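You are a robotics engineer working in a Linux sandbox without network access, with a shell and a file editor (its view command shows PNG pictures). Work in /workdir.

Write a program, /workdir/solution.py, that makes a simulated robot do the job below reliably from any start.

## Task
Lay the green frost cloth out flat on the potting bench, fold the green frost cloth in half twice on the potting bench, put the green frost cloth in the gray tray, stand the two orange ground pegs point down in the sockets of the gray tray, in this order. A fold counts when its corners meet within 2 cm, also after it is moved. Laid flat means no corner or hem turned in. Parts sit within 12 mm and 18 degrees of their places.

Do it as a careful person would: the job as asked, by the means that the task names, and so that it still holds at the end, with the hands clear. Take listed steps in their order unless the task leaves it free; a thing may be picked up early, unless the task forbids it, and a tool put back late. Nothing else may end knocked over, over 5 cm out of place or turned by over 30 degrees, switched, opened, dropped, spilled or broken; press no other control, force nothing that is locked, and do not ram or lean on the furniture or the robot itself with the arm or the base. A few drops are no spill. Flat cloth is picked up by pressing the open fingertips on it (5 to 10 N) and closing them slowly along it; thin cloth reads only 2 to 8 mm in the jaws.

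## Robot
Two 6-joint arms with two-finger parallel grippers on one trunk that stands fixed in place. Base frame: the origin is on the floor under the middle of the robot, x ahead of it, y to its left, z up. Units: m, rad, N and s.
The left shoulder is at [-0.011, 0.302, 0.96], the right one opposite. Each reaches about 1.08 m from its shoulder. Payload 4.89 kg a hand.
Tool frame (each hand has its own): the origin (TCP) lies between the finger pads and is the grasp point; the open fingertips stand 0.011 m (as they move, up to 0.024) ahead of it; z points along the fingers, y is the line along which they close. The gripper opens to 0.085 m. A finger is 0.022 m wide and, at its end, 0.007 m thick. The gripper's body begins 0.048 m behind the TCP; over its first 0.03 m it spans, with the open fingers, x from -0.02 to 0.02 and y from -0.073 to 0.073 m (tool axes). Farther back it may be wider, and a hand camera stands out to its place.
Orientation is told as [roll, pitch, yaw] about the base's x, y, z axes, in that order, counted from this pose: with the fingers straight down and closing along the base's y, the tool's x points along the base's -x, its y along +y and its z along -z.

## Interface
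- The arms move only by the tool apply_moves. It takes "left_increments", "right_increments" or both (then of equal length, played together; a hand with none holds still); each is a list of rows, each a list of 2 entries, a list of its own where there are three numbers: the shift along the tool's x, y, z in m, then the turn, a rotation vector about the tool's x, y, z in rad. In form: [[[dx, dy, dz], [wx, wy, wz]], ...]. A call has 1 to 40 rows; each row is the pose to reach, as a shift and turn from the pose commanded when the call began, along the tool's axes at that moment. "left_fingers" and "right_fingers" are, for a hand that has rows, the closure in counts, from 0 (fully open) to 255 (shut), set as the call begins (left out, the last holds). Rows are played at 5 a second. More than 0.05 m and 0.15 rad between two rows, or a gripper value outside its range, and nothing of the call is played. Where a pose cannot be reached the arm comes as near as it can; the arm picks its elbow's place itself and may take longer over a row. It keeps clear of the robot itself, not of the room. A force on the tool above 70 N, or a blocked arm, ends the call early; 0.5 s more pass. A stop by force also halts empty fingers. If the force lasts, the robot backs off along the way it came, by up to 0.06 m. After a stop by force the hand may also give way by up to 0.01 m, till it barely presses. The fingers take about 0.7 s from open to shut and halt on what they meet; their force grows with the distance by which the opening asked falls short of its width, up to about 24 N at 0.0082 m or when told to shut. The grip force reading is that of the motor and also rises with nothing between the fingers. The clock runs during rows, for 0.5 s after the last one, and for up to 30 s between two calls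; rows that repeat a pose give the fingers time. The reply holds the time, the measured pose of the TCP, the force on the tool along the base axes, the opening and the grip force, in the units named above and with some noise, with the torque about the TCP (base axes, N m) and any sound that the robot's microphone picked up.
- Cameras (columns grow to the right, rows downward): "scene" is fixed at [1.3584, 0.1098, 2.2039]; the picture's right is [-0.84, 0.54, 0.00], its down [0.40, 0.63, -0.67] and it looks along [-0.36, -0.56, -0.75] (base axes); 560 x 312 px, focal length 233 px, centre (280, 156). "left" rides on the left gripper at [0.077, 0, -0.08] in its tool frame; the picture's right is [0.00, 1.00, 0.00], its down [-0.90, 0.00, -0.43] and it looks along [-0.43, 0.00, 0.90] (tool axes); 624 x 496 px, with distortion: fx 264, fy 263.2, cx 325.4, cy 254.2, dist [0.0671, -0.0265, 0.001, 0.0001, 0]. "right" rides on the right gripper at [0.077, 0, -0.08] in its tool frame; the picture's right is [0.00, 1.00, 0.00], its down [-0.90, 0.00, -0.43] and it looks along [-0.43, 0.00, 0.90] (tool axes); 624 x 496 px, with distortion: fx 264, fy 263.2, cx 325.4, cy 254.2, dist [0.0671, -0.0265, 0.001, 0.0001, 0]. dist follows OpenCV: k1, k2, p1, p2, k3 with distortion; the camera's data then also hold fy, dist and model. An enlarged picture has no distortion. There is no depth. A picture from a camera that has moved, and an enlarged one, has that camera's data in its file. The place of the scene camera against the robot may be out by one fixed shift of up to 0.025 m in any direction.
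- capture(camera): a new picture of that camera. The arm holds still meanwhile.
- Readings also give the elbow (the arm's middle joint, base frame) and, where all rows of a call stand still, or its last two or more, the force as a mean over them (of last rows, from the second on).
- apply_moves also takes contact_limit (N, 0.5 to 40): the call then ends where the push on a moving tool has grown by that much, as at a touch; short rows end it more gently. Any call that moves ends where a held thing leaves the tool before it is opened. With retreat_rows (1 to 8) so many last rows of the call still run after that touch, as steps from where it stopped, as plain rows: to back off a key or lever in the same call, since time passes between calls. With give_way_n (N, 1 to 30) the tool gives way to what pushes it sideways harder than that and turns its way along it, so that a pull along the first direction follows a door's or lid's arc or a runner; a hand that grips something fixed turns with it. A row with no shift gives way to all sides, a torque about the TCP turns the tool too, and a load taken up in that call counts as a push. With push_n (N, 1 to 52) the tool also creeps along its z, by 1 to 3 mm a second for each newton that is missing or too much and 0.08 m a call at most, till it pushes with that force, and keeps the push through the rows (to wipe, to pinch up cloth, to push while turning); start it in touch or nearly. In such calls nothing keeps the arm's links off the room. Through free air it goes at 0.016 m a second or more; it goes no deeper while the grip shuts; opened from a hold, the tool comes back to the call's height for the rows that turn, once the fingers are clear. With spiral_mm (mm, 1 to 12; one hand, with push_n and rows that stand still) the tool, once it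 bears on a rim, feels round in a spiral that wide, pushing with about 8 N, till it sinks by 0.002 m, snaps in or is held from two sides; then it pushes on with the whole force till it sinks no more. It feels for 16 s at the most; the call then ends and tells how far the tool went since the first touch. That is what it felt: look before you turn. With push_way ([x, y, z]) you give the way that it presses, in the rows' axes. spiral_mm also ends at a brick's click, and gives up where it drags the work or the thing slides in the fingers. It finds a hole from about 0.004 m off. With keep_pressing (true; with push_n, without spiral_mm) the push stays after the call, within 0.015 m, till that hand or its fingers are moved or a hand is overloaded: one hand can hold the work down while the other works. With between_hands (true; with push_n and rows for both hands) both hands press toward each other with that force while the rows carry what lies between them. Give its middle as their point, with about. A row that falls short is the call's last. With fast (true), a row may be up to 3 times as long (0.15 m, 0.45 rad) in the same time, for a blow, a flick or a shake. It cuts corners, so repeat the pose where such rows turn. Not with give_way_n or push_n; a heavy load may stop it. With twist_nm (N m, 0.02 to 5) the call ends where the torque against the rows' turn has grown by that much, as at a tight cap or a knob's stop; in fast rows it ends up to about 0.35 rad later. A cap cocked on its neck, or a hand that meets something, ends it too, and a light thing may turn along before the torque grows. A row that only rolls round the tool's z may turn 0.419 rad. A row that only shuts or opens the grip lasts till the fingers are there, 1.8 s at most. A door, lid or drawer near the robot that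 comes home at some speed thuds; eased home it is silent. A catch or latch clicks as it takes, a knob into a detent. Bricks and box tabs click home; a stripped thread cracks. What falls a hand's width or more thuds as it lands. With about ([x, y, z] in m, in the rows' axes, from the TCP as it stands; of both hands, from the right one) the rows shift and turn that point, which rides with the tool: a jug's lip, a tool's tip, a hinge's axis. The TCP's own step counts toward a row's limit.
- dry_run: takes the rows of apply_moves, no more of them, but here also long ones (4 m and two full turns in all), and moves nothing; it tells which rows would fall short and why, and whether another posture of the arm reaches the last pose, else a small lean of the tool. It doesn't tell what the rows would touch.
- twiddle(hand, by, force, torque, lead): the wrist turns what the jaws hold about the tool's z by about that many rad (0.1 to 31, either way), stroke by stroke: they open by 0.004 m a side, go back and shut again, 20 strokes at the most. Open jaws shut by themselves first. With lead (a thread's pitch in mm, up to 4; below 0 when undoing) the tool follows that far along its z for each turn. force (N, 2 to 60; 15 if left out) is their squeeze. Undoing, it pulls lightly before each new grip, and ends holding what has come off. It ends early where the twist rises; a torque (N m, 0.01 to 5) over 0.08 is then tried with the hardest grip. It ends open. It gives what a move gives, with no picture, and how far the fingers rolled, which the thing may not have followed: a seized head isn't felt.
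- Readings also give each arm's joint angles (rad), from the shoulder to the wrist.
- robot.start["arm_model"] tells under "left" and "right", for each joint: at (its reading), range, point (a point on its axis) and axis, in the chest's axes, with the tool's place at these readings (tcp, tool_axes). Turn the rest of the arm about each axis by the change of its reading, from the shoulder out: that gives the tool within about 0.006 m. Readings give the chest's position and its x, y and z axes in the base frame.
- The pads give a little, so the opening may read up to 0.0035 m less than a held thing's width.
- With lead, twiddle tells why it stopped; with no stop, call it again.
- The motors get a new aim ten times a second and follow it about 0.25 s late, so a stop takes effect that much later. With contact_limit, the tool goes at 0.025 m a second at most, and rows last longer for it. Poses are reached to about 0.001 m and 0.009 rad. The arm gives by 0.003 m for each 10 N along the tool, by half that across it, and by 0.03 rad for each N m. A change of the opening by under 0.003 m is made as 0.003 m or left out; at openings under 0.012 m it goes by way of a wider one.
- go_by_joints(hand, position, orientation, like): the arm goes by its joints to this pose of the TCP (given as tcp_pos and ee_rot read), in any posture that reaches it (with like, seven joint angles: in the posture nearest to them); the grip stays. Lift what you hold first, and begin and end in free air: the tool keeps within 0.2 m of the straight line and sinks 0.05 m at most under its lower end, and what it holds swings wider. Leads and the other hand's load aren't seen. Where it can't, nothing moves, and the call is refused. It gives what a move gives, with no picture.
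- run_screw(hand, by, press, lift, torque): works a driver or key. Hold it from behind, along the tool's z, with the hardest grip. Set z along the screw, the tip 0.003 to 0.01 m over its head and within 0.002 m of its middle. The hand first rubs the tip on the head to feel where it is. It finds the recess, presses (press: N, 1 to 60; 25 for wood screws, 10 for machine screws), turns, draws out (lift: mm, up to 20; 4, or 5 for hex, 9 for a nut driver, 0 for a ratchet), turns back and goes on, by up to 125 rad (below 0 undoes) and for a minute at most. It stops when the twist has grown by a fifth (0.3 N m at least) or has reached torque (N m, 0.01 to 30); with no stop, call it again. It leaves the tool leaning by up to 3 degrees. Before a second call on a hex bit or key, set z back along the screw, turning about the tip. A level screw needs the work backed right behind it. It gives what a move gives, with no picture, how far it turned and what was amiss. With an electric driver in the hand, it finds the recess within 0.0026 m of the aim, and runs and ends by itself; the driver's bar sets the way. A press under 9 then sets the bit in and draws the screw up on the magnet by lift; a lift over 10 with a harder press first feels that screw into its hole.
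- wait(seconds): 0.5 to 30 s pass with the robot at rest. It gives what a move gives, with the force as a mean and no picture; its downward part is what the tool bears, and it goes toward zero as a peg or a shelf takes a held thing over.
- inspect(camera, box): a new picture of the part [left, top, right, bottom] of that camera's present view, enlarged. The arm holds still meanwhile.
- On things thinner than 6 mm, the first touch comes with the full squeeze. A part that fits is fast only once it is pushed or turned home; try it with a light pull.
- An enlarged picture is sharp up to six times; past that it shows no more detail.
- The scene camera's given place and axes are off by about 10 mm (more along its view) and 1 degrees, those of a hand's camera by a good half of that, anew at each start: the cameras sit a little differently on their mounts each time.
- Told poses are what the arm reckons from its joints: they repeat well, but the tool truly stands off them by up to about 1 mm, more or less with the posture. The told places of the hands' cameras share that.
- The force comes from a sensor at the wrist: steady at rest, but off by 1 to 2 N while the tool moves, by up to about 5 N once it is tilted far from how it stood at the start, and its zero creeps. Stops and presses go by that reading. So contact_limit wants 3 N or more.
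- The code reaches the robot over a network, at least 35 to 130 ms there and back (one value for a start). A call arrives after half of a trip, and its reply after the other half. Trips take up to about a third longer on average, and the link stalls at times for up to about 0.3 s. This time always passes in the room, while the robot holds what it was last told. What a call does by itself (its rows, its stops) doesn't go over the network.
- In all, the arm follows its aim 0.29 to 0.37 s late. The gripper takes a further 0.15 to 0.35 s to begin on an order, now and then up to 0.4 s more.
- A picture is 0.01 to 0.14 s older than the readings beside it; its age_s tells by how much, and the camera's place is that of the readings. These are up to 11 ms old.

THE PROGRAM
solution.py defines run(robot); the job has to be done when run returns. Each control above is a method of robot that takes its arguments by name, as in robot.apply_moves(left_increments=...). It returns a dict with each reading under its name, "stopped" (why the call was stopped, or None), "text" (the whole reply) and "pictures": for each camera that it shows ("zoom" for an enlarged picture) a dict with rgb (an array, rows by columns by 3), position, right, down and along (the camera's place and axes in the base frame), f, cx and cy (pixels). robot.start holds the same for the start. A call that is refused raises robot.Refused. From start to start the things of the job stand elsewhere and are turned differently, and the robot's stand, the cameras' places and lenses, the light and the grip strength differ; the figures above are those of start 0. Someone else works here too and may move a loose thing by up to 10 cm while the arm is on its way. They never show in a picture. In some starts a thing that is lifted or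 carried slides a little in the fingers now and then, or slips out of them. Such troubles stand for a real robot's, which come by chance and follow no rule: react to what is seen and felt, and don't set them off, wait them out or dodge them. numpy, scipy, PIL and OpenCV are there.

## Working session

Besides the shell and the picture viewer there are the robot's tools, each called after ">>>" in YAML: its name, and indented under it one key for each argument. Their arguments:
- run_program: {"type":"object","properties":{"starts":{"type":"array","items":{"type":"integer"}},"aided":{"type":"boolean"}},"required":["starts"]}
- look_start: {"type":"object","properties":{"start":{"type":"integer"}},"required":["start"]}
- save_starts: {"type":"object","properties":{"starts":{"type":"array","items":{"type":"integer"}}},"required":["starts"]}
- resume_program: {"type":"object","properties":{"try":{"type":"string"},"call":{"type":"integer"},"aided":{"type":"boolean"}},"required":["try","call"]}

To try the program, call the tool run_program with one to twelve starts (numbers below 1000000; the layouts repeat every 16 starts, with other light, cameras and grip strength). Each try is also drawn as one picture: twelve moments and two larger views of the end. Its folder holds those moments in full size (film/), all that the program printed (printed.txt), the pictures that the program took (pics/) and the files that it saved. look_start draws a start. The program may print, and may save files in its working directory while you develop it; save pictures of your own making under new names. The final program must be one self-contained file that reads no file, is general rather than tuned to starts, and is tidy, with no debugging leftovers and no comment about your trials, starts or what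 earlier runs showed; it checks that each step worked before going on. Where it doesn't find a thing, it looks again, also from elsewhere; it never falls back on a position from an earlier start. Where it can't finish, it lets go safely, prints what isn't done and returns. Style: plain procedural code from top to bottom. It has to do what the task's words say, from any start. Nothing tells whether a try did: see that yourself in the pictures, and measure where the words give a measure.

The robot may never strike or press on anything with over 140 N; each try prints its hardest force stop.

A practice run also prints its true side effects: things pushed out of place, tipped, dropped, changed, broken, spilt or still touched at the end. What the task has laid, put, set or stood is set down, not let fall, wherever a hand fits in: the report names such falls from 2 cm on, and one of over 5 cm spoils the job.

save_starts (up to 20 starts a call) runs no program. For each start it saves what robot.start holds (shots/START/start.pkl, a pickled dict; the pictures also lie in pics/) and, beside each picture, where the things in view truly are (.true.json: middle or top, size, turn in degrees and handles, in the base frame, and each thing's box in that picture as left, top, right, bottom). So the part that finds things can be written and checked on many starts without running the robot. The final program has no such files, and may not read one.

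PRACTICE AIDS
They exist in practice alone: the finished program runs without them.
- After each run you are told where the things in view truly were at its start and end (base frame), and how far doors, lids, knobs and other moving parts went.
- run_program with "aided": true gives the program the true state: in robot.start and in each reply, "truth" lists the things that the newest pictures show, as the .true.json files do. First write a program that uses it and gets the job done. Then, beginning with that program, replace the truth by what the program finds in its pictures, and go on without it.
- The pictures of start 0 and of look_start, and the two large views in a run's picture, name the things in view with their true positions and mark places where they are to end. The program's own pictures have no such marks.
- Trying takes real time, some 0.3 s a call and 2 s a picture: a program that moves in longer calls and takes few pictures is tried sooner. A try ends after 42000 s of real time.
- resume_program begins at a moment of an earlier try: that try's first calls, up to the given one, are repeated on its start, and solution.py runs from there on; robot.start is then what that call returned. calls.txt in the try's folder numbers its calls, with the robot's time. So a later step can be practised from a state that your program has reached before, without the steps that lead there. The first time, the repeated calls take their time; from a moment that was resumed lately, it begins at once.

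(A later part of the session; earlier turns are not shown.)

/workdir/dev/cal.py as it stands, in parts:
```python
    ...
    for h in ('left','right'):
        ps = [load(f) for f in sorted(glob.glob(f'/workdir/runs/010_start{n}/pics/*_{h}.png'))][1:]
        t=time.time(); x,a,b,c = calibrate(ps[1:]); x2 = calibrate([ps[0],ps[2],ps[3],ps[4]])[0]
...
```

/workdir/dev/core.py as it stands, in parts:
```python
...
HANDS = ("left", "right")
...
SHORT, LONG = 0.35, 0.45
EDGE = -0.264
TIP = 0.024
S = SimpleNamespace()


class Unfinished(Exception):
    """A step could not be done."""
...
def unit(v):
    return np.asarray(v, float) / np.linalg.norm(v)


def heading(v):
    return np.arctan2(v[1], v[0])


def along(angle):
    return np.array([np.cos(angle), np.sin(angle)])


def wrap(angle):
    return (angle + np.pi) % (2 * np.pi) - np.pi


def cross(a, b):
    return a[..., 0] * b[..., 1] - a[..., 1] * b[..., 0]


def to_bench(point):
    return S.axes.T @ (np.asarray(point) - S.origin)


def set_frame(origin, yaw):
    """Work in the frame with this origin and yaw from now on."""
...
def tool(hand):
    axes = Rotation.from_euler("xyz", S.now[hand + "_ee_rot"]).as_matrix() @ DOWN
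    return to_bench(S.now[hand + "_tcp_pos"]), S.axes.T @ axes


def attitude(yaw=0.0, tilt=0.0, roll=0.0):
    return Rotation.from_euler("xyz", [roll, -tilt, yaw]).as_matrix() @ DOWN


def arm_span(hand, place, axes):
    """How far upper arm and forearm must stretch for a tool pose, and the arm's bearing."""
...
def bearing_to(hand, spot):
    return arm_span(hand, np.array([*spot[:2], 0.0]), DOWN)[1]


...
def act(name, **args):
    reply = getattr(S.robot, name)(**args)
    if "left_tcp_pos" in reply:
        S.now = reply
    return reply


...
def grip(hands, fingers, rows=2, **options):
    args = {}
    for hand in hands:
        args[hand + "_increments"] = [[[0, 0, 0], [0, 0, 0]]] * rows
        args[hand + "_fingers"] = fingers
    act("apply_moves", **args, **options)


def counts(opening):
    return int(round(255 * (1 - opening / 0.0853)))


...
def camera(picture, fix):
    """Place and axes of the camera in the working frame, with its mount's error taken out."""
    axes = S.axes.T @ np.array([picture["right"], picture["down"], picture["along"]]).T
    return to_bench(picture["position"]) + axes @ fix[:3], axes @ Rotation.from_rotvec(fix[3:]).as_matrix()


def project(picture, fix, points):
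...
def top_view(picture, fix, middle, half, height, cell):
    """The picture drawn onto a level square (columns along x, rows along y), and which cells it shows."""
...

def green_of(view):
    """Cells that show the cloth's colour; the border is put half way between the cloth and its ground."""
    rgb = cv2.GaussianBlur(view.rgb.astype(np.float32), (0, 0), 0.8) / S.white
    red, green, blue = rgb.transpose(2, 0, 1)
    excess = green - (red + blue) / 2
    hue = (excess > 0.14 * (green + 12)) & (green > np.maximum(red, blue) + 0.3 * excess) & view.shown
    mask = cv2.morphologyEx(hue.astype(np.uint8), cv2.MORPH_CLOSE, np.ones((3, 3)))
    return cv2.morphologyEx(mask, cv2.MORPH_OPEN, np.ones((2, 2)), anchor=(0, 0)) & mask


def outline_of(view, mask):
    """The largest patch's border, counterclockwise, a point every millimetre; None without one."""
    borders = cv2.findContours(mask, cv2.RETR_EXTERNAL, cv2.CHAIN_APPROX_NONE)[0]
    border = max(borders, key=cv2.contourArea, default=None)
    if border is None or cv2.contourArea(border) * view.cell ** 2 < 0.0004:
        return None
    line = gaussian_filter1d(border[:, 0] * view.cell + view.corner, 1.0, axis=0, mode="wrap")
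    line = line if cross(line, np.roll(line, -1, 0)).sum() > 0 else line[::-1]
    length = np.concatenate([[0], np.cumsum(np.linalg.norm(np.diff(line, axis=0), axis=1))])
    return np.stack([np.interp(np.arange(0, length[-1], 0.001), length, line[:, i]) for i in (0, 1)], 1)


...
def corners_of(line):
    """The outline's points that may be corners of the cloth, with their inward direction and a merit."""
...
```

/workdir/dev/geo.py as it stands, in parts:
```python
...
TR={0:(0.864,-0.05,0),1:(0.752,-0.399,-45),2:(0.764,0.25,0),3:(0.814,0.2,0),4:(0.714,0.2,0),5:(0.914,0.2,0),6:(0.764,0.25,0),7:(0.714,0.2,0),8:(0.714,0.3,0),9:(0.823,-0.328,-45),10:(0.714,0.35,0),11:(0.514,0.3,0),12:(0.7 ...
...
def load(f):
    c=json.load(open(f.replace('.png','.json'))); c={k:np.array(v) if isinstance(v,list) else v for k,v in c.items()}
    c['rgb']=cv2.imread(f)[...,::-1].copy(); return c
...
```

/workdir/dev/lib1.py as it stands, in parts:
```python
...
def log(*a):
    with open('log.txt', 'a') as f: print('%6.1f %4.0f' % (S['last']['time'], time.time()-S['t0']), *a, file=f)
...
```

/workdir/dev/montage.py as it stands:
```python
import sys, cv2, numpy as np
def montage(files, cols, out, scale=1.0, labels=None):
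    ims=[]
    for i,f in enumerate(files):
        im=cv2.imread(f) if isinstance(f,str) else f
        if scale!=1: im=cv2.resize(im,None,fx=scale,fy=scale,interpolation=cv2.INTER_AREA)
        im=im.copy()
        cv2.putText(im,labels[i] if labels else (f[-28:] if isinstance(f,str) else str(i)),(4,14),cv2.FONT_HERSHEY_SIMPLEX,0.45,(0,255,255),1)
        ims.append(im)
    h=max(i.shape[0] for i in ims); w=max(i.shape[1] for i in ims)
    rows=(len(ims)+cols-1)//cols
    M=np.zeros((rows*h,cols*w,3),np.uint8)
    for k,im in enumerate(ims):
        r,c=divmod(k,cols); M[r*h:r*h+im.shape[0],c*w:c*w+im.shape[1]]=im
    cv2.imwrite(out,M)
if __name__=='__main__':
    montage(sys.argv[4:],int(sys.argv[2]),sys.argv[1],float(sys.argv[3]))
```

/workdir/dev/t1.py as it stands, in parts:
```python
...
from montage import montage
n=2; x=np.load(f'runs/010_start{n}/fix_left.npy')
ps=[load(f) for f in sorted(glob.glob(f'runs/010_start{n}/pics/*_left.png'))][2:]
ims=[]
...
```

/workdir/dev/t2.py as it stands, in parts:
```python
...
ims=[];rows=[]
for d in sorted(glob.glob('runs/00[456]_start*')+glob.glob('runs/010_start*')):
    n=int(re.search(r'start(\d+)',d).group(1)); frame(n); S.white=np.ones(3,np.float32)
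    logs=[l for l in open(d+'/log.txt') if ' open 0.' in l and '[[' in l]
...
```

View /workdir/dev/m.png

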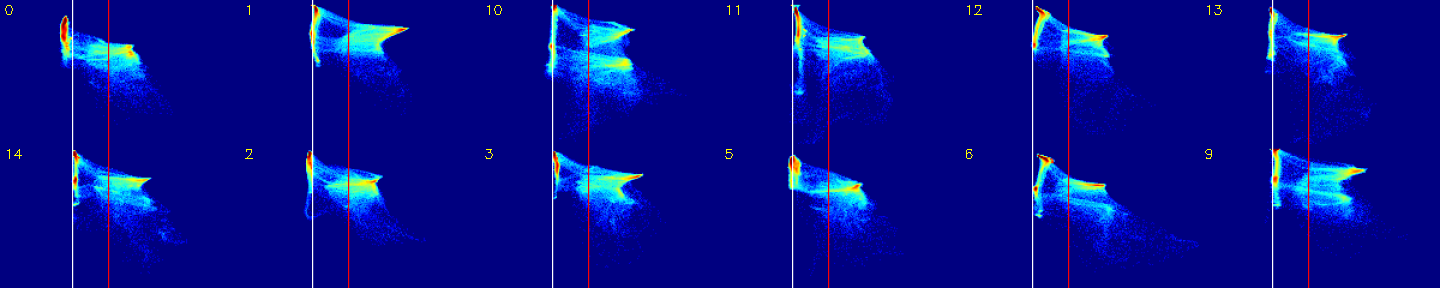

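```bash
cd /workdir; python3 - <<'E'
s=open('dev/core.py').read()
a=s.index('def green_of'); b=s.index('def outline_of')
s=s[:a]+'''def logs_of(view):
    return np.log(cv2.GaussianBlur(view.rgb.astype(np.float32), (0, 0), 1.0) + 6).transpose(2, 0, 1)


def green_of(view):
    """Cells that are greener than the bench round them, in light or shade."""
    red, green, blue = logs_of(view)
    tint = green - (red + blue) / 2
    ground = np.median(np.append(tint[view.shown & (tint < 0.12)], 0.02))
    mask = ((tint > ground + 0.075) & (green > red - 0.05) & view.shown).astype(np.uint8)
    return cv2.morphologyEx(cv2.medianBlur(mask, 3), cv2.MORPH_CLOSE, np.ones((3, 3)))


'''+s[b:]
s+='''

def pegs_in(view):
    """The orange pegs lying in a view: the middle of each and the way its point shows."""
    red, green, blue = logs_of(view)
    mask = ((red - blue > 0.75) & (red - green > 0.2) & (green - blue > 0.15) & view.shown).astype(np.uint8)
    count, labels = cv2.connectedComponents(mask)
    found = []
    for label in np.flatnonzero(np.abs(np.bincount(labels.ravel()) * view.cell ** 2 - 0.0017) < 0.0009):
        cells = np.stack([view.x[labels == label], view.y[labels == label]], 1)
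        middle = cells.mean(0)
        way = np.linalg.svd(cells - middle, full_matrices=False)[2][0]
        run, side = (cells - middle) @ way, cross(way, cells - middle)
        if 0.085 < np.ptp(run) < 0.115 and np.ptp(side) < 0.042:
            found.append(SimpleNamespace(place=middle + way * (run.max() + run.min()) / 2,
                                         way=way * np.sign(run.max() + run.min())))
    return found


def tray_in(view):
    """The tray's middle, yaw and sockets in a view drawn at the height of its rim; None if it does not show."""
    shade = np.log(cv2.cvtColor(view.rgb, cv2.COLOR_RGB2GRAY).astype(np.float32) + 10)
    shade = cv2.GaussianBlur(shade, (0, 0), 0.0006 / view.cell)

    def at(points):
        cells = ((points - view.corner) / view.cell).astype(np.float32)
        return cv2.remap(shade, cells, None, cv2.INTER_LINEAR, borderMode=cv2.BORDER_REPLICATE)

    grid = np.dstack([view.x, view.y])
    rings = sum(np.tanh((at(grid + 0.012 * way) - at(grid + 0.0085 * way)) / 0.2)
                for way in along(np.arange(16) * np.pi / 8).T) / 16 * view.shown
    rings = cv2.GaussianBlur(rings.astype(np.float32), (0, 0), 0.0007 / view.cell)
    peaks = (rings == cv2.dilate(rings, np.ones((15, 15)))) & (rings > 0.35)
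    order = np.argsort(-rings[peaks])[:25]
    best = (0.9, None)
    for left, left_merit in zip(grid[peaks][order], rings[peaks][order]):
        for right, right_merit in zip(grid[peaks][order], rings[peaks][order]):
            if abs(np.linalg.norm(left - right) - 2 * SOCKET[1]) < 0.006:
                across = unit(left - right)
                ahead = np.array([across[1], -across[0]])
                middle = (left + right) / 2 - SOCKET[0] * ahead
                walls = middle + np.array([np.outer(np.linspace(-0.13, 0.0, 30), ahead) + side * 0.122 * across
                                           for side in (1, -1)])
                rim = np.tanh(np.ptp([at(walls + shift * across) for shift in np.linspace(-0.004, 0.004, 7)], axis=0) / 0.3)
                merit = min(left_merit, right_merit) + rim.mean(1).min()
                if merit > best[0]:
                    best = merit, SimpleNamespace(middle=middle, yaw=heading(ahead), sockets=[left, right], merit=merit)
    return best[1]


def landmarks(picture):
    """Distinct spots on the bench in a picture: their rays in the camera's axes, looks and bearings."""
    place, axes = camera(picture, np.zeros(6))
    view = top_view(picture, np.zeros(6), place, 1.3 * place[2], 0.0, place[2] / 300)
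    usable = (cv2.erode(view.shown.astype(np.uint8), np.ones((9, 9))) > 0) & (view.pixels[..., 1] < FINGERS_ROW)
    usable &= (view.x > EDGE) & (view.x < 0.2) & (view.y > -0.75)
    keys, looks = cv2.SIFT_create(2000, contrastThreshold=0.006).detectAndCompute(
        cv2.cvtColor(view.rgb, cv2.COLOR_RGB2GRAY), usable.astype(np.uint8))
    spots = np.array([[*((np.array(k.pt) - 0.25) * view.cell + view.corner), 0] for k in keys]).reshape(-1, 3)
    return SimpleNamespace(spots=spots, rays=(spots - place) @ axes, looks=looks, angles=np.radians([k.angle for k in keys]))


def mount_error(pictures):
    """The camera's shift and turn on its mount that make the pictures agree, and how many spots bear it out."""
    marks, pairs = [landmarks(p) for p in pictures], []
    for i, a in enumerate(marks):
        for j, b in enumerate(marks[:i]):
            if min(len(a.spots), len(b.spots)) > 1:
                same = np.array([(m.queryIdx, m.trainIdx) for m, n in cv2.BFMatcher().knnMatch(a.looks, b.looks, k=2)
                                 if m.distance < 0.8 * n.distance], int).reshape(-1, 2).T
                same = same[:, (np.linalg.norm(a.spots[same[0]] - b.spots[same[1]], axis=1) < 0.04)
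                            & (np.cos(a.angles[same[0]] - b.angles[same[1]]) > 0.9)]
                pairs.append(((i, a.rays[same[0]]), (j, b.rays[same[1]])))

    def misses(fix):
        cameras, gaps = [camera(p, fix) for p in pictures], [0.05 * fix]
        for pair in pairs:
            ends = []
            for index, rays in pair:
                place, rays = cameras[index][0], rays @ cameras[index][1].T
                ends.append(place[:2] - rays[:, :2] * place[2] / rays[:, 2:])
            gaps.append((ends[0] - ends[1]).ravel())
        return np.concatenate(gaps)

    fix = np.zeros(6)
    for scale in (0.01, 0.003, 0.001, 0.0005):
        fix = least_squares(misses, fix, loss="cauchy", f_scale=scale, x_scale=0.01).x
    return fix, (np.abs(misses(fix)[6:]).reshape(-1, 2).max(1) < 0.001).sum()


def snap(hand):
    return act("capture", camera=hand)["pictures"][hand]


def zoom(hand, middle, half, height=0.002, cell=0.001):
    """A sharp top view of a square on the bench, from where the hand stands."""
    lens = dict(S.robot.start["pictures"][hand] if "lens" not in vars(S) else S.lens[hand])
    place, axes = tool(hand)
    lens.update(position=S.origin + S.axes @ (place + axes @ S.mount[hand][0]),
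                **dict(zip(("right", "down", "along"), (S.axes @ axes @ S.mount[hand][1]).T)))
    pixels = project(lens, S.fix[hand], np.array([[middle[0] + a, middle[1] + b, height]
                                                  for a in (-half, 0, half) for b in (-half, 0, half)]))
    low, high = np.maximum(pixels.min(0), 0), np.minimum(pixels.max(0), [lens["rgb"].shape[1], FINGERS_ROW])
    picture = act("inspect", camera=hand, box=[int(v) for v in (*low, *high)])["pictures"]["zoom"]
    return top_view(picture, S.fix[hand], middle, half, height, cell)


def eye_pose(hand, eye, *angles):
    """The pose that puts the hand's camera at a place."""
    return (*(np.array(eye) - attitude(*angles) @ S.mount[hand][0]), *angles, *[0] * (3 - len(angles)))
'''
s=s.replace('TIP = 0.024\n','TIP = 0.024\nRIM = 0.063\nSOCKET = (-0.157, 0.06)\nFINGERS_ROW = 318\n')
s=s.replace('dict(S.robot.start["pictures"][hand] if "lens" not in vars(S) else S.lens[hand])','dict(S.lens[hand])')
open('dev/core.py','w').write(s)
E
cat > dev/t4.py <<'E'
import sys,glob,re,json,time; sys.path.insert(0,'dev')
from core import *
from geo import load,TR
for d in sorted(glob.glob('runs/010_start*')):
    n=int(re.search(r'start(\d+)',d).group(1)); t=TR[n%16]; S.origin=np.array([t[0],t[1],0.8]); S.axes=Rotation.from_euler('z',np.radians(t[2])).as_matrix()
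    o=str(n)
    for h in HANDS:
        p=load(sorted(glob.glob(d+f'/pics/*_{h}.png'))[1])
        o+=' %s '%h[0]+str([(g.place*1000).round().astype(int).tolist()+[int(np.degrees(heading(g.way)))] for g in pegs_in(top_view(p,np.zeros(6),(0,0),0.8,0.022,0.002))]).replace(' ','')
    x=np.load(d+'/fix_left.npy')[:6]; ps=[load(f) for f in sorted(glob.glob(d+'/pics/*_left.png'))]
    for i in (2,3):
        r=tray_in(top_view(ps[i],x,(-0.1,0),0.25,RIM,0.001))
        o+=' | '+('None' if r is None else '%s %.1f m%.2f'%((r.middle*1000).round(1),np.degrees(r.yaw),r.merit))
    o+=' '+str([(g.place*1000).round().astype(int).tolist() for g in pegs_in(top_view(ps[2],x,(-0.2,0),0.2,0.024,0.001))]).replace(' ','')
    print(o)
E
python3 dev/t4.py; sed -i 's/S.white=np.ones(3,np.float32)/pass/' dev/t2.py; python3 dev/t2.py
```

```text
0 l [[-230,-78,90],[-229,61,-89]] r [[-236,-70,90],[-236,66,-89]] | [-3.  0.] -0.0 m1.89 | [-2.5 -0.8] -0.5 m1.70 [[-228,-68],[-227,68]]
1 l [[-214,-87,91],[-214,55,-89]] r [[-227,-61,88],[-227,80,-89]] | [ 0.  -0.5] -0.0 m1.99 | [0. 0.] -0.0 m1.69 [[-226,-70],[-226,69]]
10 l [[-226,62,-90]] r [] | [-0.5 -2.8] -0.5 m1.89 | [-0.5 -1.3] -0.5 m1.70 []
11 l [[-221,-65,90],[-221,74,-90]] r [] | [ 0.  -0.5] -0.0 m1.88 | [ 0.  -0.5] -0.0 m1.70 [[-226,-69],[-226,69]]
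12 l [[-229,70,-89]] r [] | [1. 0.] -0.0 m1.89 | [0.  1.5] -0.0 m1.74 [[-225,70]]
13 l [[-226,78,-91]] r [[-225,-62,89],[-226,79,-90]] | [-2.  0.] -0.0 m1.97 | [-2.  0.] -0.0 m1.77 [[-229,70]]
14 l [[-232,-71,90],[-232,68,-90]] r [[-235,-74,89]] | [ 0.5 -1.3] -0.5 m1.86 | [0. 1.] -0.0 m1.67 []
2 l [[-232,-67,90],[-232,74,-90]] r [[-222,-59,88]] | [0. 0.] -0.0 m1.80 | [0.  0.5] -0.0 m1.63 [[-227,-68],[-225,70]]
3 l [[-236,-72,90],[-234,65,-90]] r [[-234,-69,89]] | [-1. -1.] -0.0 m1.77 | [-1.5  0.8] 0.5 m1.63 [[-227,-69],[-227,69]]
5 l [[-234,-69,90],[-234,66,-90]] r [[-233,-76,89],[-234,59,-90]] | [-2.  -0.5] -0.0 m1.80 | [-2.  0.] -0.0 m1.70 [[-228,-69],[-228,69]]
6 l [[-226,68,-89]] r [[-225,-82,89],[311,44,-163]] | [-1.   0.5] -0.0 m1.88 | [-1.  0.] -0.0 m1.67 [[-226,70]]
9 l [[-230,-64,91],[-229,75,-89]] r [[-234,-62,90],[-235,78,-90]] | [-0.5  1.3] 0.5 m1.98 | [-1.  1.] -0.0 m1.66 [[-227,-69],[-227,70]]
104 482
1 9 8 0.75
0.5 1 24 0.67
0 0.5 49 0.59
-1 0 83 0.43
-2 -1 88 0.24
-3 -2 82 0.35
-99 -3 148 0.35
true [[0.995, 0.798, 0.015], [1.521, 1.835, 0.025], [1.807, 3.795, 0.075]]
false [[1.348, 0.652, 0.015], [1.765, 2.197, 0.025], [2.131, 4.037, 0.069]]
```

```bash
cd /workdir; cat > dev/t5.py <<'E'
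import sys,glob,re,json,time; sys.path.insert(0,'dev')
from core import *
from geo import load,TR
for d in sorted(glob.glob('runs/010_start*')):
    n=int(re.search(r'start(\d+)',d).group(1)); t=TR[n%16]; S.origin=np.array([t[0],t[1],0.8]); S.axes=Rotation.from_euler('z',np.radians(t[2])).as_matrix()
    x=np.load(d+'/fix_left.npy')[:6]; ps=[load(f) for f in sorted(glob.glob(d+'/pics/*_left.png'))]
    P=[];Bd=[]
    for i in (2,3,4):
        v=top_view(ps[i],x,(-0.2,0),0.2,0.024,0.001); L=logs_of(v); f=np.dstack([L[0]-L[2],L[0]-L[1],L[0]])
        P.append(f[v.shown&(abs(v.x+0.227)<0.003)&(abs(abs(v.y)-0.08)<0.03)]); Bd.append(f[v.shown&(abs(v.x+0.195)<0.008)&(abs(v.y)<0.12)])
    P=np.vstack(P);Bd=np.vstack(Bd)
    print(n,'peg',np.percentile(P,[2,98],axis=0).T.round(2).tolist(),'board',np.percentile(Bd,[2,98],axis=0).T.round(2).tolist())
E
python3 dev/t5.py | sed 's/0000[0-9]*//g; s/9999[0-9]*//g'
```

```text
0 peg [[1.11, 1.56], [0.62, 0.8], [5.47, 5.56]] board [[0.3, 0.34], [0.15, 0.18], [4.98, 5.24]]
1 peg [[0.81, 1.28], [0.34, 0.78], [4.77, 5.56]] board [[0.09, 0.32], [0.04, 0.14], [4.29, 5.17]]
10 peg [[0.64, 1.2], [0.25, 0.64], [4.45, 5.56]] board [[0.11, 0.37], [0.03, 0.16], [4.05, 5.3]]
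11 peg [[0.86, 1.47], [0.41, 0.88], [4.84, 5.56]] board [[0.25, 0.31], [0.12, 0.15], [4.63, 5.19]]
12 peg [[0.58, 1.24], [0.19, 0.71], [4.59, 5.53]] board [[0.1, 0.38], [0.03, 0.13], [4.24, 5.28]]
13 peg [[0.59, 1.41], [0.18, 0.82], [5.23, 5.56]] board [[0.34, 0.4], [0.16, 0.21], [5.18, 5.4]]
14 peg [[0.54, 1.42], [0.2, 0.72], [4.8, 5.44]] board [[0.13, 0.29], [0.04, 0.11], [4.25, 5.18]]
2 peg [[0.87, 1.42], [0.49, 0.81], [5.2, 5.52]] board [[0.09, 0.17], [0.04, 0.08], [4.6, 5.1]]
3 peg [[0.62, 1.47], [0.24, 0.83], [4.99, 5.53]] board [[0.15, 0.25], [0.05, 0.1], [4.51, 5.26]]
5 peg [[0.94, 1.5], [0.48, 0.83], [5.31, 5.47]] board [[0.12, 0.22], [0.04, 0.09], [4.69, 5.1]]
6 peg [[0.67, 1.43], [0.21, 0.68], [4.76, 5.56]] board [[0.15, 0.45], [0.04, 0.17], [4.33, 5.35]]
9 peg [[0.66, 1.19], [0.29, 0.72], [4.47, 5.47]] board [[0.02, 0.16], [-0.01, 0.04], [4.07, 4.94]]
```

```bash
cd /workdir; python3 - <<'E'
s=open('dev/core.py').read()
a=s.index('def pegs_in'); b=s.index('def tray_in')
s=s[:a]+'''def pegs_in(view):
    """The orange pegs lying in a view: the middle of each and the way its point shows."""
    red, green, blue = logs_of(view)
    found = []
    for level in (0.45, 0.52, 0.6, 0.7, 0.85):
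        labels = cv2.connectedComponents(((red - blue > level) & (red - green > level / 4) & view.shown).astype(np.uint8))[1]
        for label in np.flatnonzero(np.abs(np.bincount(labels.ravel()) * view.cell ** 2 - 0.0018) < 0.0009):
            cells = np.stack([view.x[labels == label], view.y[labels == label]], 1)
            middle = cells.mean(0)
            way = np.linalg.svd(cells - middle, full_matrices=False)[2][0]
            run, side = (cells - middle) @ way, cross(way, cells - middle)
            place = middle + way * (run.max() + run.min()) / 2
            if (0.088 < np.ptp(run) < 0.115 and 0.02 < np.ptp(side) < 0.042
                    and all(np.linalg.norm(place - peg.place) > 0.02 for peg in found)):
                found.append(SimpleNamespace(place=place, way=way * np.sign(run.max() + run.min())))
    return found


'''+s[b:]
s+='''

# ------------------------------------------------------------------ survey

def wake(robot):
    S.robot, S.now = robot, robot.start
    set_frame((0, 0, 0.8), 0.0)
    S.lens = {h: robot.start["pictures"][h] for h in HANDS}
    S.fix = {h: np.zeros(6) for h in HANDS}
    S.mount = {}
    for hand in HANDS:
        (place, axes), (eye, eye_axes) = tool(hand), camera(S.lens[hand], S.fix[hand])
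        S.mount[hand] = axes.T @ (eye - place), axes.T @ eye_axes


def find_kit():
    """Take the bench's frame roughly from the two pegs, seen from high above."""
    for ahead, aside, yaw in ((0.5, 0.0, 0.0), (0.6, 0.15, 0.3), (0.42, -0.15, -0.3), (0.65, -0.1, 0.0)):
        move(left=[(ahead, aside + 0.25, 0.47, yaw)], right=[(ahead, aside - 0.3, 0.47, yaw)], fingers=0, settle=1)
        for hand in HANDS:
            pegs = pegs_in(top_view(snap(hand), S.fix[hand], (0.6, 0.0), 0.8, 0.022, 0.002))
            for a in pegs:
                for b in pegs:
                    gap = b.place - a.place
                    if 0.1 < np.linalg.norm(gap) < 0.18 and a.way @ b.way < -0.9 and cross(a.place, gap) > 0:
                        yaw = heading(gap) - np.pi / 2
                        set_frame((*((a.place + b.place) / 2 + 0.227 * along(yaw)), S.origin[2]), yaw)
                        return
    raise Unfinished("the pegs and the tray were not found")


def survey():
    """Measure the bench's height, the cameras' mounts and the tray, whose middle becomes the frame's origin."""
    find_kit()
    move(left=[(-0.21, 0.2, 0.3, 0.0), (None, None, 0.055)], right=[(-0.05, -0.45, 0.4, 0.0), ()], fingers=255)
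    if move(left=[(None, None, -0.02)], step=0.01, options={"contact_limit": 4}):
        raise Unfinished("the bench was not felt")
    S.origin[2] += tool("left")[0][2] - TIP
    S.aim["left"][2] = TIP
    move(left=[(None, None, 0.25)])
    eyes = {"left": (-0.2, 0.06, 0.32), "right": (-0.1, -0.45, 0.32)}
    pictures = {h: [] for h in HANDS}
    for angles in ((1.0, -0.2, 0.0), (0.0, -0.2, 0.4), (0.0, -0.2, -0.4), (-0.9, -0.2, 0.0), (0.0, 0.1, 0.0)):
        move(**{h: [eye_pose(h, eyes[h], *angles)] for h in HANDS}, fingers=0, settle=2)
        for hand in HANDS:
            pictures[hand].append(snap(hand))
    for hand in HANDS:
        S.fix[hand], support = mount_error(pictures[hand])
        note('fix', hand, (S.fix[hand] * 1000).round(1), support)
    tray = find_tray()
    set_frame(S.origin + S.axes @ [*tray.middle, 0], heading(S.axes[:, 0]) + tray.yaw)


def find_tray():
    for x, y, z, yaw in ((-0.2, 0.0, 0.32, 0.0), (-0.17, 0.06, 0.36, 0.4), (-0.25, -0.05, 0.42, -0.3)):
        move(left=[eye_pose("left", (x, y, z), yaw, 0.0)], fingers=0, settle=1)
        tray = tray_in(zoom("left", (-0.1, 0.0), 0.2, RIM, 0.0007))
        if tray:
            return tray
    raise Unfinished("the tray was not found")


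# ------------------------------------------------------------------- cloth

def overview():
    """The cloth's outline, seen by the right hand from above the free part of the bench."""
    eye = np.array([max(-0.2, S.shoulder["right"][0] + 0.45), -0.45, 0.5])
    move(right=[(None, None, max(S.aim["right"][2], 0.15)),
                eye_pose("right", eye, 0.0, np.arctan2(-0.06 - eye[0], eye[2]) - 0.22)], fingers=0, settle=1)
    view = zoom("right", (-0.04, -0.47), 0.36)
    line = outline_of(view, green_of(view))
    shown('over', view, line)
    return line


def pinch_attitude(hand, spot, closing, yaw_near=None):
    """Yaw and tilt, with level fingertips, that reach a spot and close as nearly as may be along a direction."""
    bearing, options = bearing_to(hand, spot), []
    for half_turn in (0, np.pi):
        for skew in np.arange(-0.8, 0.81, 0.1):
            yaw = bearing + wrap(heading(closing) - np.pi / 2 + half_turn + skew - bearing)
            for tilt in np.arange(-0.8, 0.56, 0.1):
                cost = 2 * abs(skew) + abs(tilt) + 0.15 * abs(yaw - (bearing if yaw_near is None else yaw_near))
                options.append((cost, yaw, tilt))
    for _, yaw, tilt in sorted(options):
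        if abs(yaw - bearing) < 2.8 and arm_span(hand, np.array([*spot, 0.04]), attitude(yaw, tilt))[0] < 0.808:
            return yaw, tilt
    return None


def tips_at(spot, height, yaw, tilt, roll=0.0):
    """The pose that has the shut fingertips at a height over a spot."""
    return (*(np.array([*spot, height]) - TIP * attitude(yaw, tilt, roll)[:, 2]), yaw, tilt, roll)


def holds(hand):
    return S.now[hand + "_opening"] > 0.0007


def pinch(hand, spot, yaw, tilt, opening, roll=0.0, force=7):
    """Press the open fingertips on the cloth and close them along it."""
    move(**{hand: [tips_at(spot, 0.018, yaw, tilt, roll)]}, fingers=counts(opening), settle=2)
    move(**{hand: [tips_at(spot, -0.015, yaw, tilt, roll)]}, step=0.01, options={"contact_limit": 4})
    grip([hand], 255, rows=4, push_n=force, push_way=(tool(hand)[1].T @ [0, 0, -1]).tolist())
    S.aim[hand][:3] = tool(hand)[0]
    return holds(hand)
'''
open('dev/core.py','w').write(s)
E
cat > dev/dbg.py <<'E'


# ---- development hooks
import os, re, time, pickle
T0 = time.time(); D = SimpleNamespace(k=0, truth=None)
N = int((re.findall(r'start(\d+)', os.getcwd()) or ['7'])[-1])
np.set_printoptions(suppress=True, linewidth=200)
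def note(*a):
    with open('log.txt', 'a') as f: print('%5.0f' % S.now['time'], *a, file=f)
_act = act
def act(name, **args):
    r = _act(name, **args)
    for x in r.get('truth') or []:
        if x['name'] == 'green frost cloth': D.truth = x
    if r.get('stopped') and 'as much as was asked' not in r['stopped']: note('  STOP', r['stopped'][:110])
    D.text = r.get('text', '')
    return r
_move = move
def move(*a, **k):
    ok = _move(*a, **k)
    if not ok and not S.now['stopped']: note('  SHORT', {h: (tool(h)[0].round(2), np.array(k[h][-1])) for h in HANDS if h in k}, [l for l in D.text.split('\n') if 'row' in l or 'reach' in l][:2])
    return ok
def ks():
    return np.array([to_bench(p) for p in D.truth['own_corners']])
def truth(tag=''):
    if D.truth: note(tag, 'open', D.truth['lies_open'], str((ks()*1000).round().astype(int).tolist()).replace(' ', ''))
def keep(tag, rgb):
    D.k += 1; cv2.imwrite('%02d_%s.jpg' % (D.k, tag), rgb[..., ::-1], [cv2.IMWRITE_JPEG_QUALITY, 90])
def shown(tag, view, line=None, marks=()):
    im = view.rgb.copy(); c = lambda p: tuple(((np.array(p[:2])-view.corner)/view.cell).round().astype(int))
    if D.truth:
        for i, q in enumerate(ks()): cv2.circle(im, c(q), 7, (255, 255, 0), 2)
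    for q in marks: cv2.drawMarker(im, c(q), (255, 0, 0), cv2.MARKER_CROSS, 16, 2)
    if tag.startswith('over'): im = im[40:-40, 20:-110]; truth(tag)
    keep(tag, im.transpose(1, 0, 2)[::-1, ::-1].copy())
def scene(tag, z=0.15, half=0.42):
    c = S.robot.start['pictures'].get('scene') or S.robot.capture(camera='scene')['pictures']['scene']
    d = S.origin + S.axes @ [-0.08, -0.42, z] - c['position']; Dz = d @ c['along']
    u = c['cx'] + c['f']*(d @ c['right'])/Dz; v = c['cy'] + c['f']*(d @ c['down'])/Dz; s = c['f']*half/Dz
    keep(tag, act('inspect', camera='scene', box=[int(max(0, u-1.1*s)), int(max(0, v-s)), int(min(560, u+1.1*s)), int(min(312, v+s))])['pictures']['zoom']['rgb']); truth(tag)
def boot(robot, fresh=False):
    """survey once per start number, cached for resumed runs"""
    f = '/workdir/dev/cal/%d.pkl' % N
    if os.path.exists(f) and not fresh:
        c = pickle.load(open(f, 'rb')); S.robot = robot; S.now = robot.start if 'left_tcp_pos' in robot.start else robot.wait(seconds=0.5)
        S.lens, S.fix, S.mount = c['lens'], c['fix'], c['mount']; set_frame(c['origin'], c['yaw'])
    else:
        if 'left' not in robot.start.get('pictures', {}):
            robot.start['pictures'] = {h: robot.capture(camera=h)['pictures'][h] for h in HANDS + ('scene',)}
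        wake(robot); survey(); cache()
def cache():
    note('frame', S.origin.round(4), np.degrees(heading(S.axes[:, 0])).round(2))
    os.makedirs('/workdir/dev/cal', exist_ok=True)
    pickle.dump(dict(lens=S.lens, fix=S.fix, mount=S.mount, origin=S.origin, yaw=heading(S.axes[:, 0])), open('/workdir/dev/cal/%d.pkl' % N, 'wb'))
E
cat > dev/mk.sh <<'E'
#!/bin/sh
cd /workdir; cat dev/core.py dev/dbg.py $(for x in "$@"; do echo dev/$x.py; done) > solution.py; python3 -m py_compile solution.py
E
chmod +x dev/mk.sh
cat > dev/x1.py <<'E'
def run(robot):
    boot(robot)
    move(left=[(-0.2, 0.15, 0.3, 0, 0, 0)])
    line = overview()
    def corner(i, pose=None):
        k = ks()[i]
        v = zoom('right', k[:2], 0.06, cell=0.0005); l = outline_of(v, green_of(v))
        c = min(corners_of(l), key=lambda c: np.linalg.norm(c.place-k[:2]))
        return c, v, (c.place-ks()[i][:2])
    i = 0; d = unit([0.48, 0.87])
    for inset, opening, roll in ((0.022, 0.031, 0), (0.018, 0.021, 0), (0.014, 0.016, 0), (0.012, 0.03, 0.06), (0.012, 0.03, 0.15), (0.004, 0.04, 0.08), (0.012, 0.014, 0), (0.028, 0.04, 0), (0.018, 0.021, 0)):
        k = ks()[i][:2]; yaw, tilt = pinch_attitude('right', k, d)
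        move(right=[tips_at(k, 0.09, yaw, tilt)], fingers=0, settle=1)
        c, v, e = corner(i); d = c.inward; yaw, tilt = pinch_attitude('right', c.place, d)
        shown('pre', v, marks=[c.place])
        sign = np.sign(along(yaw+np.pi/2) @ d)
        g = c.place + inset*d
        ok = pinch('right', g, yaw, tilt, opening, roll*sign)
        o1 = S.now['right_opening']; f = S.now['right_force']
        move(right=[tips_at(g+0.015*d, 0.04, yaw, tilt)], settle=1)
        keep('up', act('inspect', camera='right', box=[255, 265, 395, 376])['pictures']['zoom']['rgb'])
        note((inset, opening, roll), 'err', (e*1000).round(1), 'ang %.2f' % c.angle, 'open', o1, S.now['right_opening'], 'Fz', f[2], 'tip', ((ks()[i]-tool('right')[0])*1000).round())
        move(right=[tips_at(g-0.008*d, 0.008, yaw, tilt)]); grip(['right'], counts(0.03))
        move(right=[(None, None, 0.1)]); act('inspect', camera='right', box=[200, 150, 450, 318])
E
dev/mk.sh x1; python3 dev/t4.py | cut -c1-200 | sed 's/|.*m1\.[0-9]*//'
```

```text
0 l [[-229,60,-89],[-230,-78,90]] r [[-235,-69,89],[-236,67,-90]]  [[-228,-69],[-228,68]]
1 l [[-214,54,-89],[-214,-87,91]] r [[-227,-61,89],[-227,81,-90]]  [[-226,-70],[-226,68]]
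10 l [[-227,-78,88],[-226,62,-90]] r []  [[-227,-71],[-227,67]]
11 l [[-222,-65,90],[-222,74,-89]] r []  [[-226,-69],[-226,69]]
12 l [[-228,-69,90],[-229,70,-89]] r [[410,14,13]]  [[-225,-69],[-225,67]]
13 l [[-226,-63,90],[-224,77,-90]] r [[-225,-60,89],[-225,79,-90],[305,-193,175]]  [[-228,-69],[-228,69]]
14 l [[-231,-72,90],[-230,67,-90]] r [[-234,-72,89]]  [[-226,-68],[-225,69]]
2 l [[-231,-67,90],[-231,73,-90]] r [[-222,-58,88],[322,62,26]]  [[-226,-69],[-226,69]]
3 l [[761,-764,149],[-235,-72,89],[-234,65,-90]] r [[754,-193,30],[-234,-68,89]]  [[-227,-70],[-227,68]]
5 l [[-234,-70,90],[-234,67,-90]] r [[-232,-76,88],[436,-28,15],[-234,59,-90]]  [[-228,-69],[-228,69]]
6 l [[-225,-72,90],[-225,67,-89]] r [[-224,-81,89]]  [[-226,-71],[-227,67]]
9 l [[-229,-65,91],[-228,75,-90]] r [[-234,-61,90],[-235,78,-89]]  [[-226,-68],[-226,69]]
```

>>> resume_program:
  try: "007_start7"
  call: 43
  aided: true

```text
start 7: the program ran to its end; ended at 249 s after 127 calls; force stops 1, the hardest at 78 N; side effects: none; picture: runs/012_start7/film.png
truly, at the start (base frame, m): green frost cloth middle [0.577, -0.203, 0.823], its own corners [[0.554, -0.091, 0.801], [0.471, -0.19, 0.806], [0.66, -0.313, 0.801], [0.695, -0.164, 0.801]], 23% lying open; gray tray top [0.714, 0.2, 0.817], turned -90.0 degrees; orange ground peg middle [0.487, 0.268, 0.82], turned 180.0 degrees; orange ground peg middle [0.487, 0.132, 0.82], turned 0.0 degrees; frost kit board middle [0.662, 0.2, 0.806], turned -90.0 degrees; gray tray middle [0.701, 0.2, 0.838], turned -90.0 degrees; small spray bottle middle [0.77, -0.585, 0.912], turned 110.0 degrees
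truly, at the end (base frame, m): green frost cloth middle [0.636, -0.191, 0.804], its own corners [[0.469, -0.412, 0.802], [0.487, -0.059, 0.809], [0.799, -0.179, 0.802], [0.897, -0.284, 0.809]], 73% lying open; potting bench top [0.96, 0.36, 0.8], turned -90.0 degrees; gray tray top [0.714, 0.2, 0.817], turned -90.0 degrees; orange ground peg middle [0.487, 0.268, 0.82], turned 180.0 degrees; orange ground peg middle [0.487, 0.132, 0.82], turned 0.0 degrees; small spray bottle middle [0.77, -0.585, 0.912], turned 110.0 degrees; frost kit board middle [0.662, 0.2, 0.806], turned -90.0 degrees; gray tray middle [0.701, 0.2, 0.838], turned -90.0 degrees; potting scoop middle [0.705, 0.497, 0.821], turned -79.0 degrees; ball of twine middle [0.827, 0.441, 0.835], turned -105.0 degrees
truly, parts that move: small spray bottle trigger turns from 0 (shut) to 20 (open) degrees: -0 at the start, -0 to -0 on the way, -0 at the end
```

```bash
cd /workdir; cut -c1-170 runs/012_start7/log.txt; tail -5 runs/012_start7/printed.txt; python3 - <<'E'
import sys,glob,cv2; sys.path.insert(0,'dev')
from montage import montage
fs=sorted(glob.glob('runs/012_start7/*_pre.jpg'))+sorted(glob.glob('runs/012_start7/*_up.jpg'))
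if fs: montage([cv2.resize(cv2.imread(f),(170,170)) for f in fs],9,'dev/m.png')
E
```

```text
  117 fix left [ 0.8 -6.5 -7.2  1.4 -1.7 -0.6] 391
  117 fix right [-3.3 -2.1 -9.3  1.5 -7.3 -3. ] 1573
  120 frame [0.711  0.2004 0.8001] 0.06
  124 over open 0.68 [[-224,-573,1],[-237,-223,13],[111,-355,2],[217,-455,9]]
  138 (0.022, 0.031, 0) err [ 0.2 -1.2] ang 1.36 open 0.0 0.0 Fz 1.2 tip [-25. -27. -62.]
  151 (0.018, 0.021, 0) err [-1.1 -0.7] ang 1.69 open 0.0 0.0 Fz 18.5 tip [-21. -33. -61.]
  164 (0.014, 0.016, 0) err [ 0.9 -0.6] ang 1.79 open 0.0 0.0 Fz 1.3 tip [-16. -28. -61.]
  177 (0.012, 0.03, 0.06) err [-0.4 -0.6] ang 1.71 open 0.0015 0.0015 Fz -8.1 tip [ -0.  -0. -22.]
  190 (0.012, 0.03, 0.15) err [ 3.4 -4. ] ang 1.75 open 0.0015 0.0015 Fz 11.8 tip [ -3.   1. -12.]
  204 (0.004, 0.04, 0.08) err [ 5.2 -4.5] ang 1.86 open 0.0 0.0 Fz 1.9 tip [-17. -19. -60.]
  216   STOP stopped in row 4 (right hand): the force on the tool passed its limit at 78 N (the readings are from after the
  217 (0.012, 0.014, 0) err [ 0.4 -1.8] ang 1.68 open 0.0 0.0 Fz 2.4 tip [-16. -22. -62.]
  231 (0.028, 0.04, 0) err [ 0.  -0.9] ang 1.72 open 0.0 0.0 Fz 1.7 tip [-24. -44. -60.]
  245 (0.018, 0.021, 0) err [ 0.2 -0.5] ang 1.55 open 0.0 0.0 Fz 0.8 tip [-17. -32. -60.]
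```

View /workdir/dev/m.png

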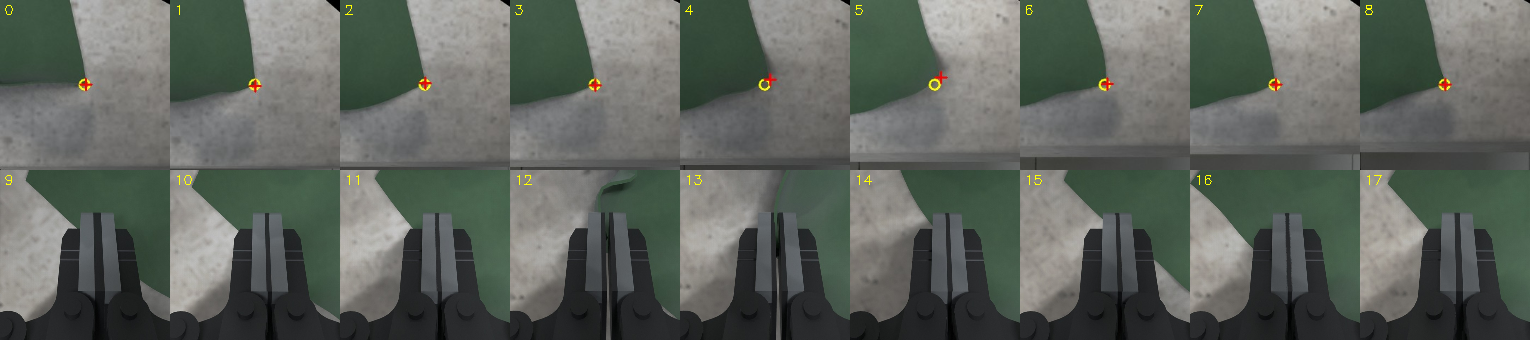

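```bash
cd /workdir
python3 - <<'E'
s=open('dev/core.py').read()
a=s.index('def pinch(hand')
s=s[:a]+'''def pinch(hand, spot, yaw, tilt, opening, roll=0.0, force=8, stages=1):
    """Press the open fingertips on the cloth and close them along it."""
    move(**{hand: [tips_at(spot, 0.018, yaw, tilt, roll)]}, fingers=counts(opening), settle=3)
    free = S.now[hand + "_force"][2]
    move(**{hand: [tips_at(spot, -0.015, yaw, tilt, roll)]}, step=0.01, options={"contact_limit": 4})
    z0 = tool(hand)[0][2]; fs = [S.now[hand + "_force"][2] - free]
    for _ in range(3):
        missing = force - fs[-1]
        if abs(missing) < 0.3 * force:
            break
        nudge(hand, -np.clip(missing * 0.0003, -0.003, 0.004))
        fs.append(S.now[hand + "_force"][2] - free)
    z1 = tool(hand)[0][2]
    for gap in np.linspace(opening, 0, stages + 1)[1:]:
        grip([hand], counts(gap), rows=3 if gap == 0 else 1)
        fs.append(S.now[hand + "_force"][2] - free)
    note('   z %.4f %.4f' % (z0, z1), np.round(fs, 0))
    S.aim[hand][:3] = tool(hand)[0]
    return holds(hand)


def nudge(hand, rise):
    shift = (tool(hand)[1].T @ [0, 0, rise]).tolist()
    act("apply_moves", **{hand + "_increments": [[shift, [0, 0, 0]]] * 3})
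'''
open('dev/core.py','w').write(s)
s=open('dev/x1.py').read()
a=s.index('    for inset, opening'); b=s.index("        k = ks()[i][:2]; yaw")
s=s[:a]+"    for inset, opening, roll, force, stages in ((0.022, 0.031, 0, 8, 1), (0.022, 0.031, 0, 8, 4), (0.022, 0.031, 0, 20, 1), (0.03, 0.045, 0, 10, 1), (0.014, 0.036, 0.05, 8, 1), (0.014, 0.036, 0.05, 15, 1), (0.012, 0.036, 0.15, 8, 1), (0.016, 0.045, 0.3, 8, 1), (0.010, 0.028, 0.06, 8, 1)):\n"+s[b:]
s=s.replace("roll*sign)","roll*sign, force, stages)").replace("note((inset, opening, roll),","note((inset, opening, roll, force, stages),")
open('dev/x1.py','w').write(s)
E
dev/mk.sh x1; grep -n inspect runs/012_start7/calls.txt | head -3
```

```text
3:3 3.9 s inspect
12:12 27.2 s inspect
22:22 49.5 s inspect
```

>>> resume_program:
  try: "007_start7"
  call: 43
  aided: true

```text
start 7: the program ran to its end; ended at 237 s after 120 calls; force stops 7, the hardest at 122 N; side effects: none; picture: runs/013_start7/film.png
truly, at the start (base frame, m): green frost cloth middle [0.577, -0.203, 0.823], its own corners [[0.554, -0.091, 0.801], [0.471, -0.19, 0.806], [0.66, -0.313, 0.801], [0.695, -0.164, 0.801]], 23% lying open; gray tray top [0.714, 0.2, 0.817], turned -90.0 degrees; orange ground peg middle [0.487, 0.268, 0.82], turned 180.0 degrees; orange ground peg middle [0.487, 0.132, 0.82], turned 0.0 degrees; frost kit board middle [0.662, 0.2, 0.806], turned -90.0 degrees; gray tray middle [0.701, 0.2, 0.838], turned -90.0 degrees; small spray bottle middle [0.77, -0.585, 0.912], turned 110.0 degrees
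truly, at the end (base frame, m): green frost cloth middle [0.606, -0.235, 0.799], its own corners [[0.46, -0.465, 0.814], [0.385, -0.142, 0.719], [0.771, -0.209, 0.802], [0.875, -0.308, 0.809]], 73% lying open; potting bench top [0.96, 0.36, 0.8], turned -90.0 degrees; gray tray top [0.714, 0.2, 0.817], turned -90.0 degrees; orange ground peg middle [0.487, 0.268, 0.82], turned 180.0 degrees; orange ground peg middle [0.487, 0.132, 0.82], turned 0.0 degrees; small spray bottle middle [0.77, -0.585, 0.912], turned 110.0 degrees; frost kit board middle [0.662, 0.2, 0.806], turned -90.0 degrees; gray tray middle [0.701, 0.2, 0.838], turned -90.0 degrees; potting scoop middle [0.705, 0.497, 0.821], turned -79.0 degrees; ball of twine middle [0.827, 0.441, 0.835], turned -105.0 degrees
truly, parts that move: small spray bottle trigger turns from 0 (shut) to 20 (open) degrees: -0 at the start, -0 to -0 on the way, -0 at the end
```

```bash
cd /workdir; cut -c1-170 runs/013_start7/log.txt; tail -5 runs/013_start7/printed.txt
```

```text
   96 over open 0.68 [[-224,-573,1],[-237,-223,13],[111,-355,2],[217,-455,9]]
  108   STOP stopped in row 1 (right hand): the force on the tool passed its limit at 80 N (the readings are from after the
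  108    z 0.0252 0.0249 [2. 4. 8. 0.]
  109 (0.022, 0.031, 0, 8, 1) err [-0.2 -1.4] ang 1.35 open 0.0009 0.0009 Fz 1.5 tip [-25. -29. -62.]
  126   STOP stopped in row 1 (right hand): the force on the tool passed its limit at 98 N (the readings are from after the
  128    z 0.0251 0.0250 [2. 5. 4. 2. 2. 4. 1. 0.]
  129 (0.022, 0.031, 0, 8, 4) err [-0.3  0. ] ang 1.71 open 0.0 0.0 Fz 1.0 tip [-23. -36. -63.]
  143   STOP stopped in row 1 (right hand): the force on the tool passed its limit at 122 N (the readings are from after th
  143    z 0.0251 0.0247 [ 1. 10. 18.  2.]
  145 (0.022, 0.031, 0, 20, 1) err [-0.3 -0.3] ang 1.71 open 0.0009 0.0009 Fz 2.4 tip [-25. -38. -62.]
  159   STOP stopped in row 1 (right hand): the force on the tool passed its limit at 101 N (the readings are from after th
  159    z 0.0233 0.0230 [ 2.  8. -0.]
  160 (0.03, 0.045, 0, 10, 1) err [-1.  -0.4] ang 1.69 open 0.0024 0.0024 Fz 0.9 tip [-13.  -2. -41.]
  175   STOP stopped in row 3 (right hand): the force on the tool passed its limit at 82 N (the readings are from after the
  175    z 0.0239 0.0237 [1. 6. 8. 1.]
  176 (0.014, 0.036, 0.05, 8, 1) err [ 0.6 -0.6] ang 1.75 open 0.0015 0.0015 Fz 2.0 tip [ -1.   0. -22.]
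  189   STOP stopped in row 3 (right hand): the force on the tool passed its limit at 96 N (the readings are from after the
  189    z 0.0241 0.0237 [ 2. 11.  3.]
  190 (0.014, 0.036, 0.05, 15, 1) err [ 7.5 -3. ] ang 1.97 open 0.002 0.002 Fz 3.3 tip [-6.  2. -1.]
  203    z 0.0260 0.0255 [0. 5. 8. 2.]
  205 (0.012, 0.036, 0.15, 8, 1) err [ 5.2 -1.2] ang 1.69 open 0.0015 0.0015 Fz 2.3 tip [ -3.   1. -16.]
  217    z 0.0289 0.0284 [1. 6. 2.]
  219 (0.016, 0.045, 0.3, 8, 1) err [ 6.4 -4.7] ang 1.98 open 0.002 0.002 Fz 1.6 tip [-5.  1. -5.]
  232   STOP stopped in row 3 (right hand): the force on the tool passed its limit at 80 N (the readings are from after the
  232    z 0.0246 0.0245 [1. 6. 0.]
  233 (0.01, 0.028, 0.06, 8, 1) err [ 3.2 -1.7] ang 1.90 open 0.0009 0.0009 Fz 0.6 tip [ -4.   2. -23.]
  234   STOP stopped in row 1 (right hand): the held thing left the tool; the commanded pose is now the measured one
```

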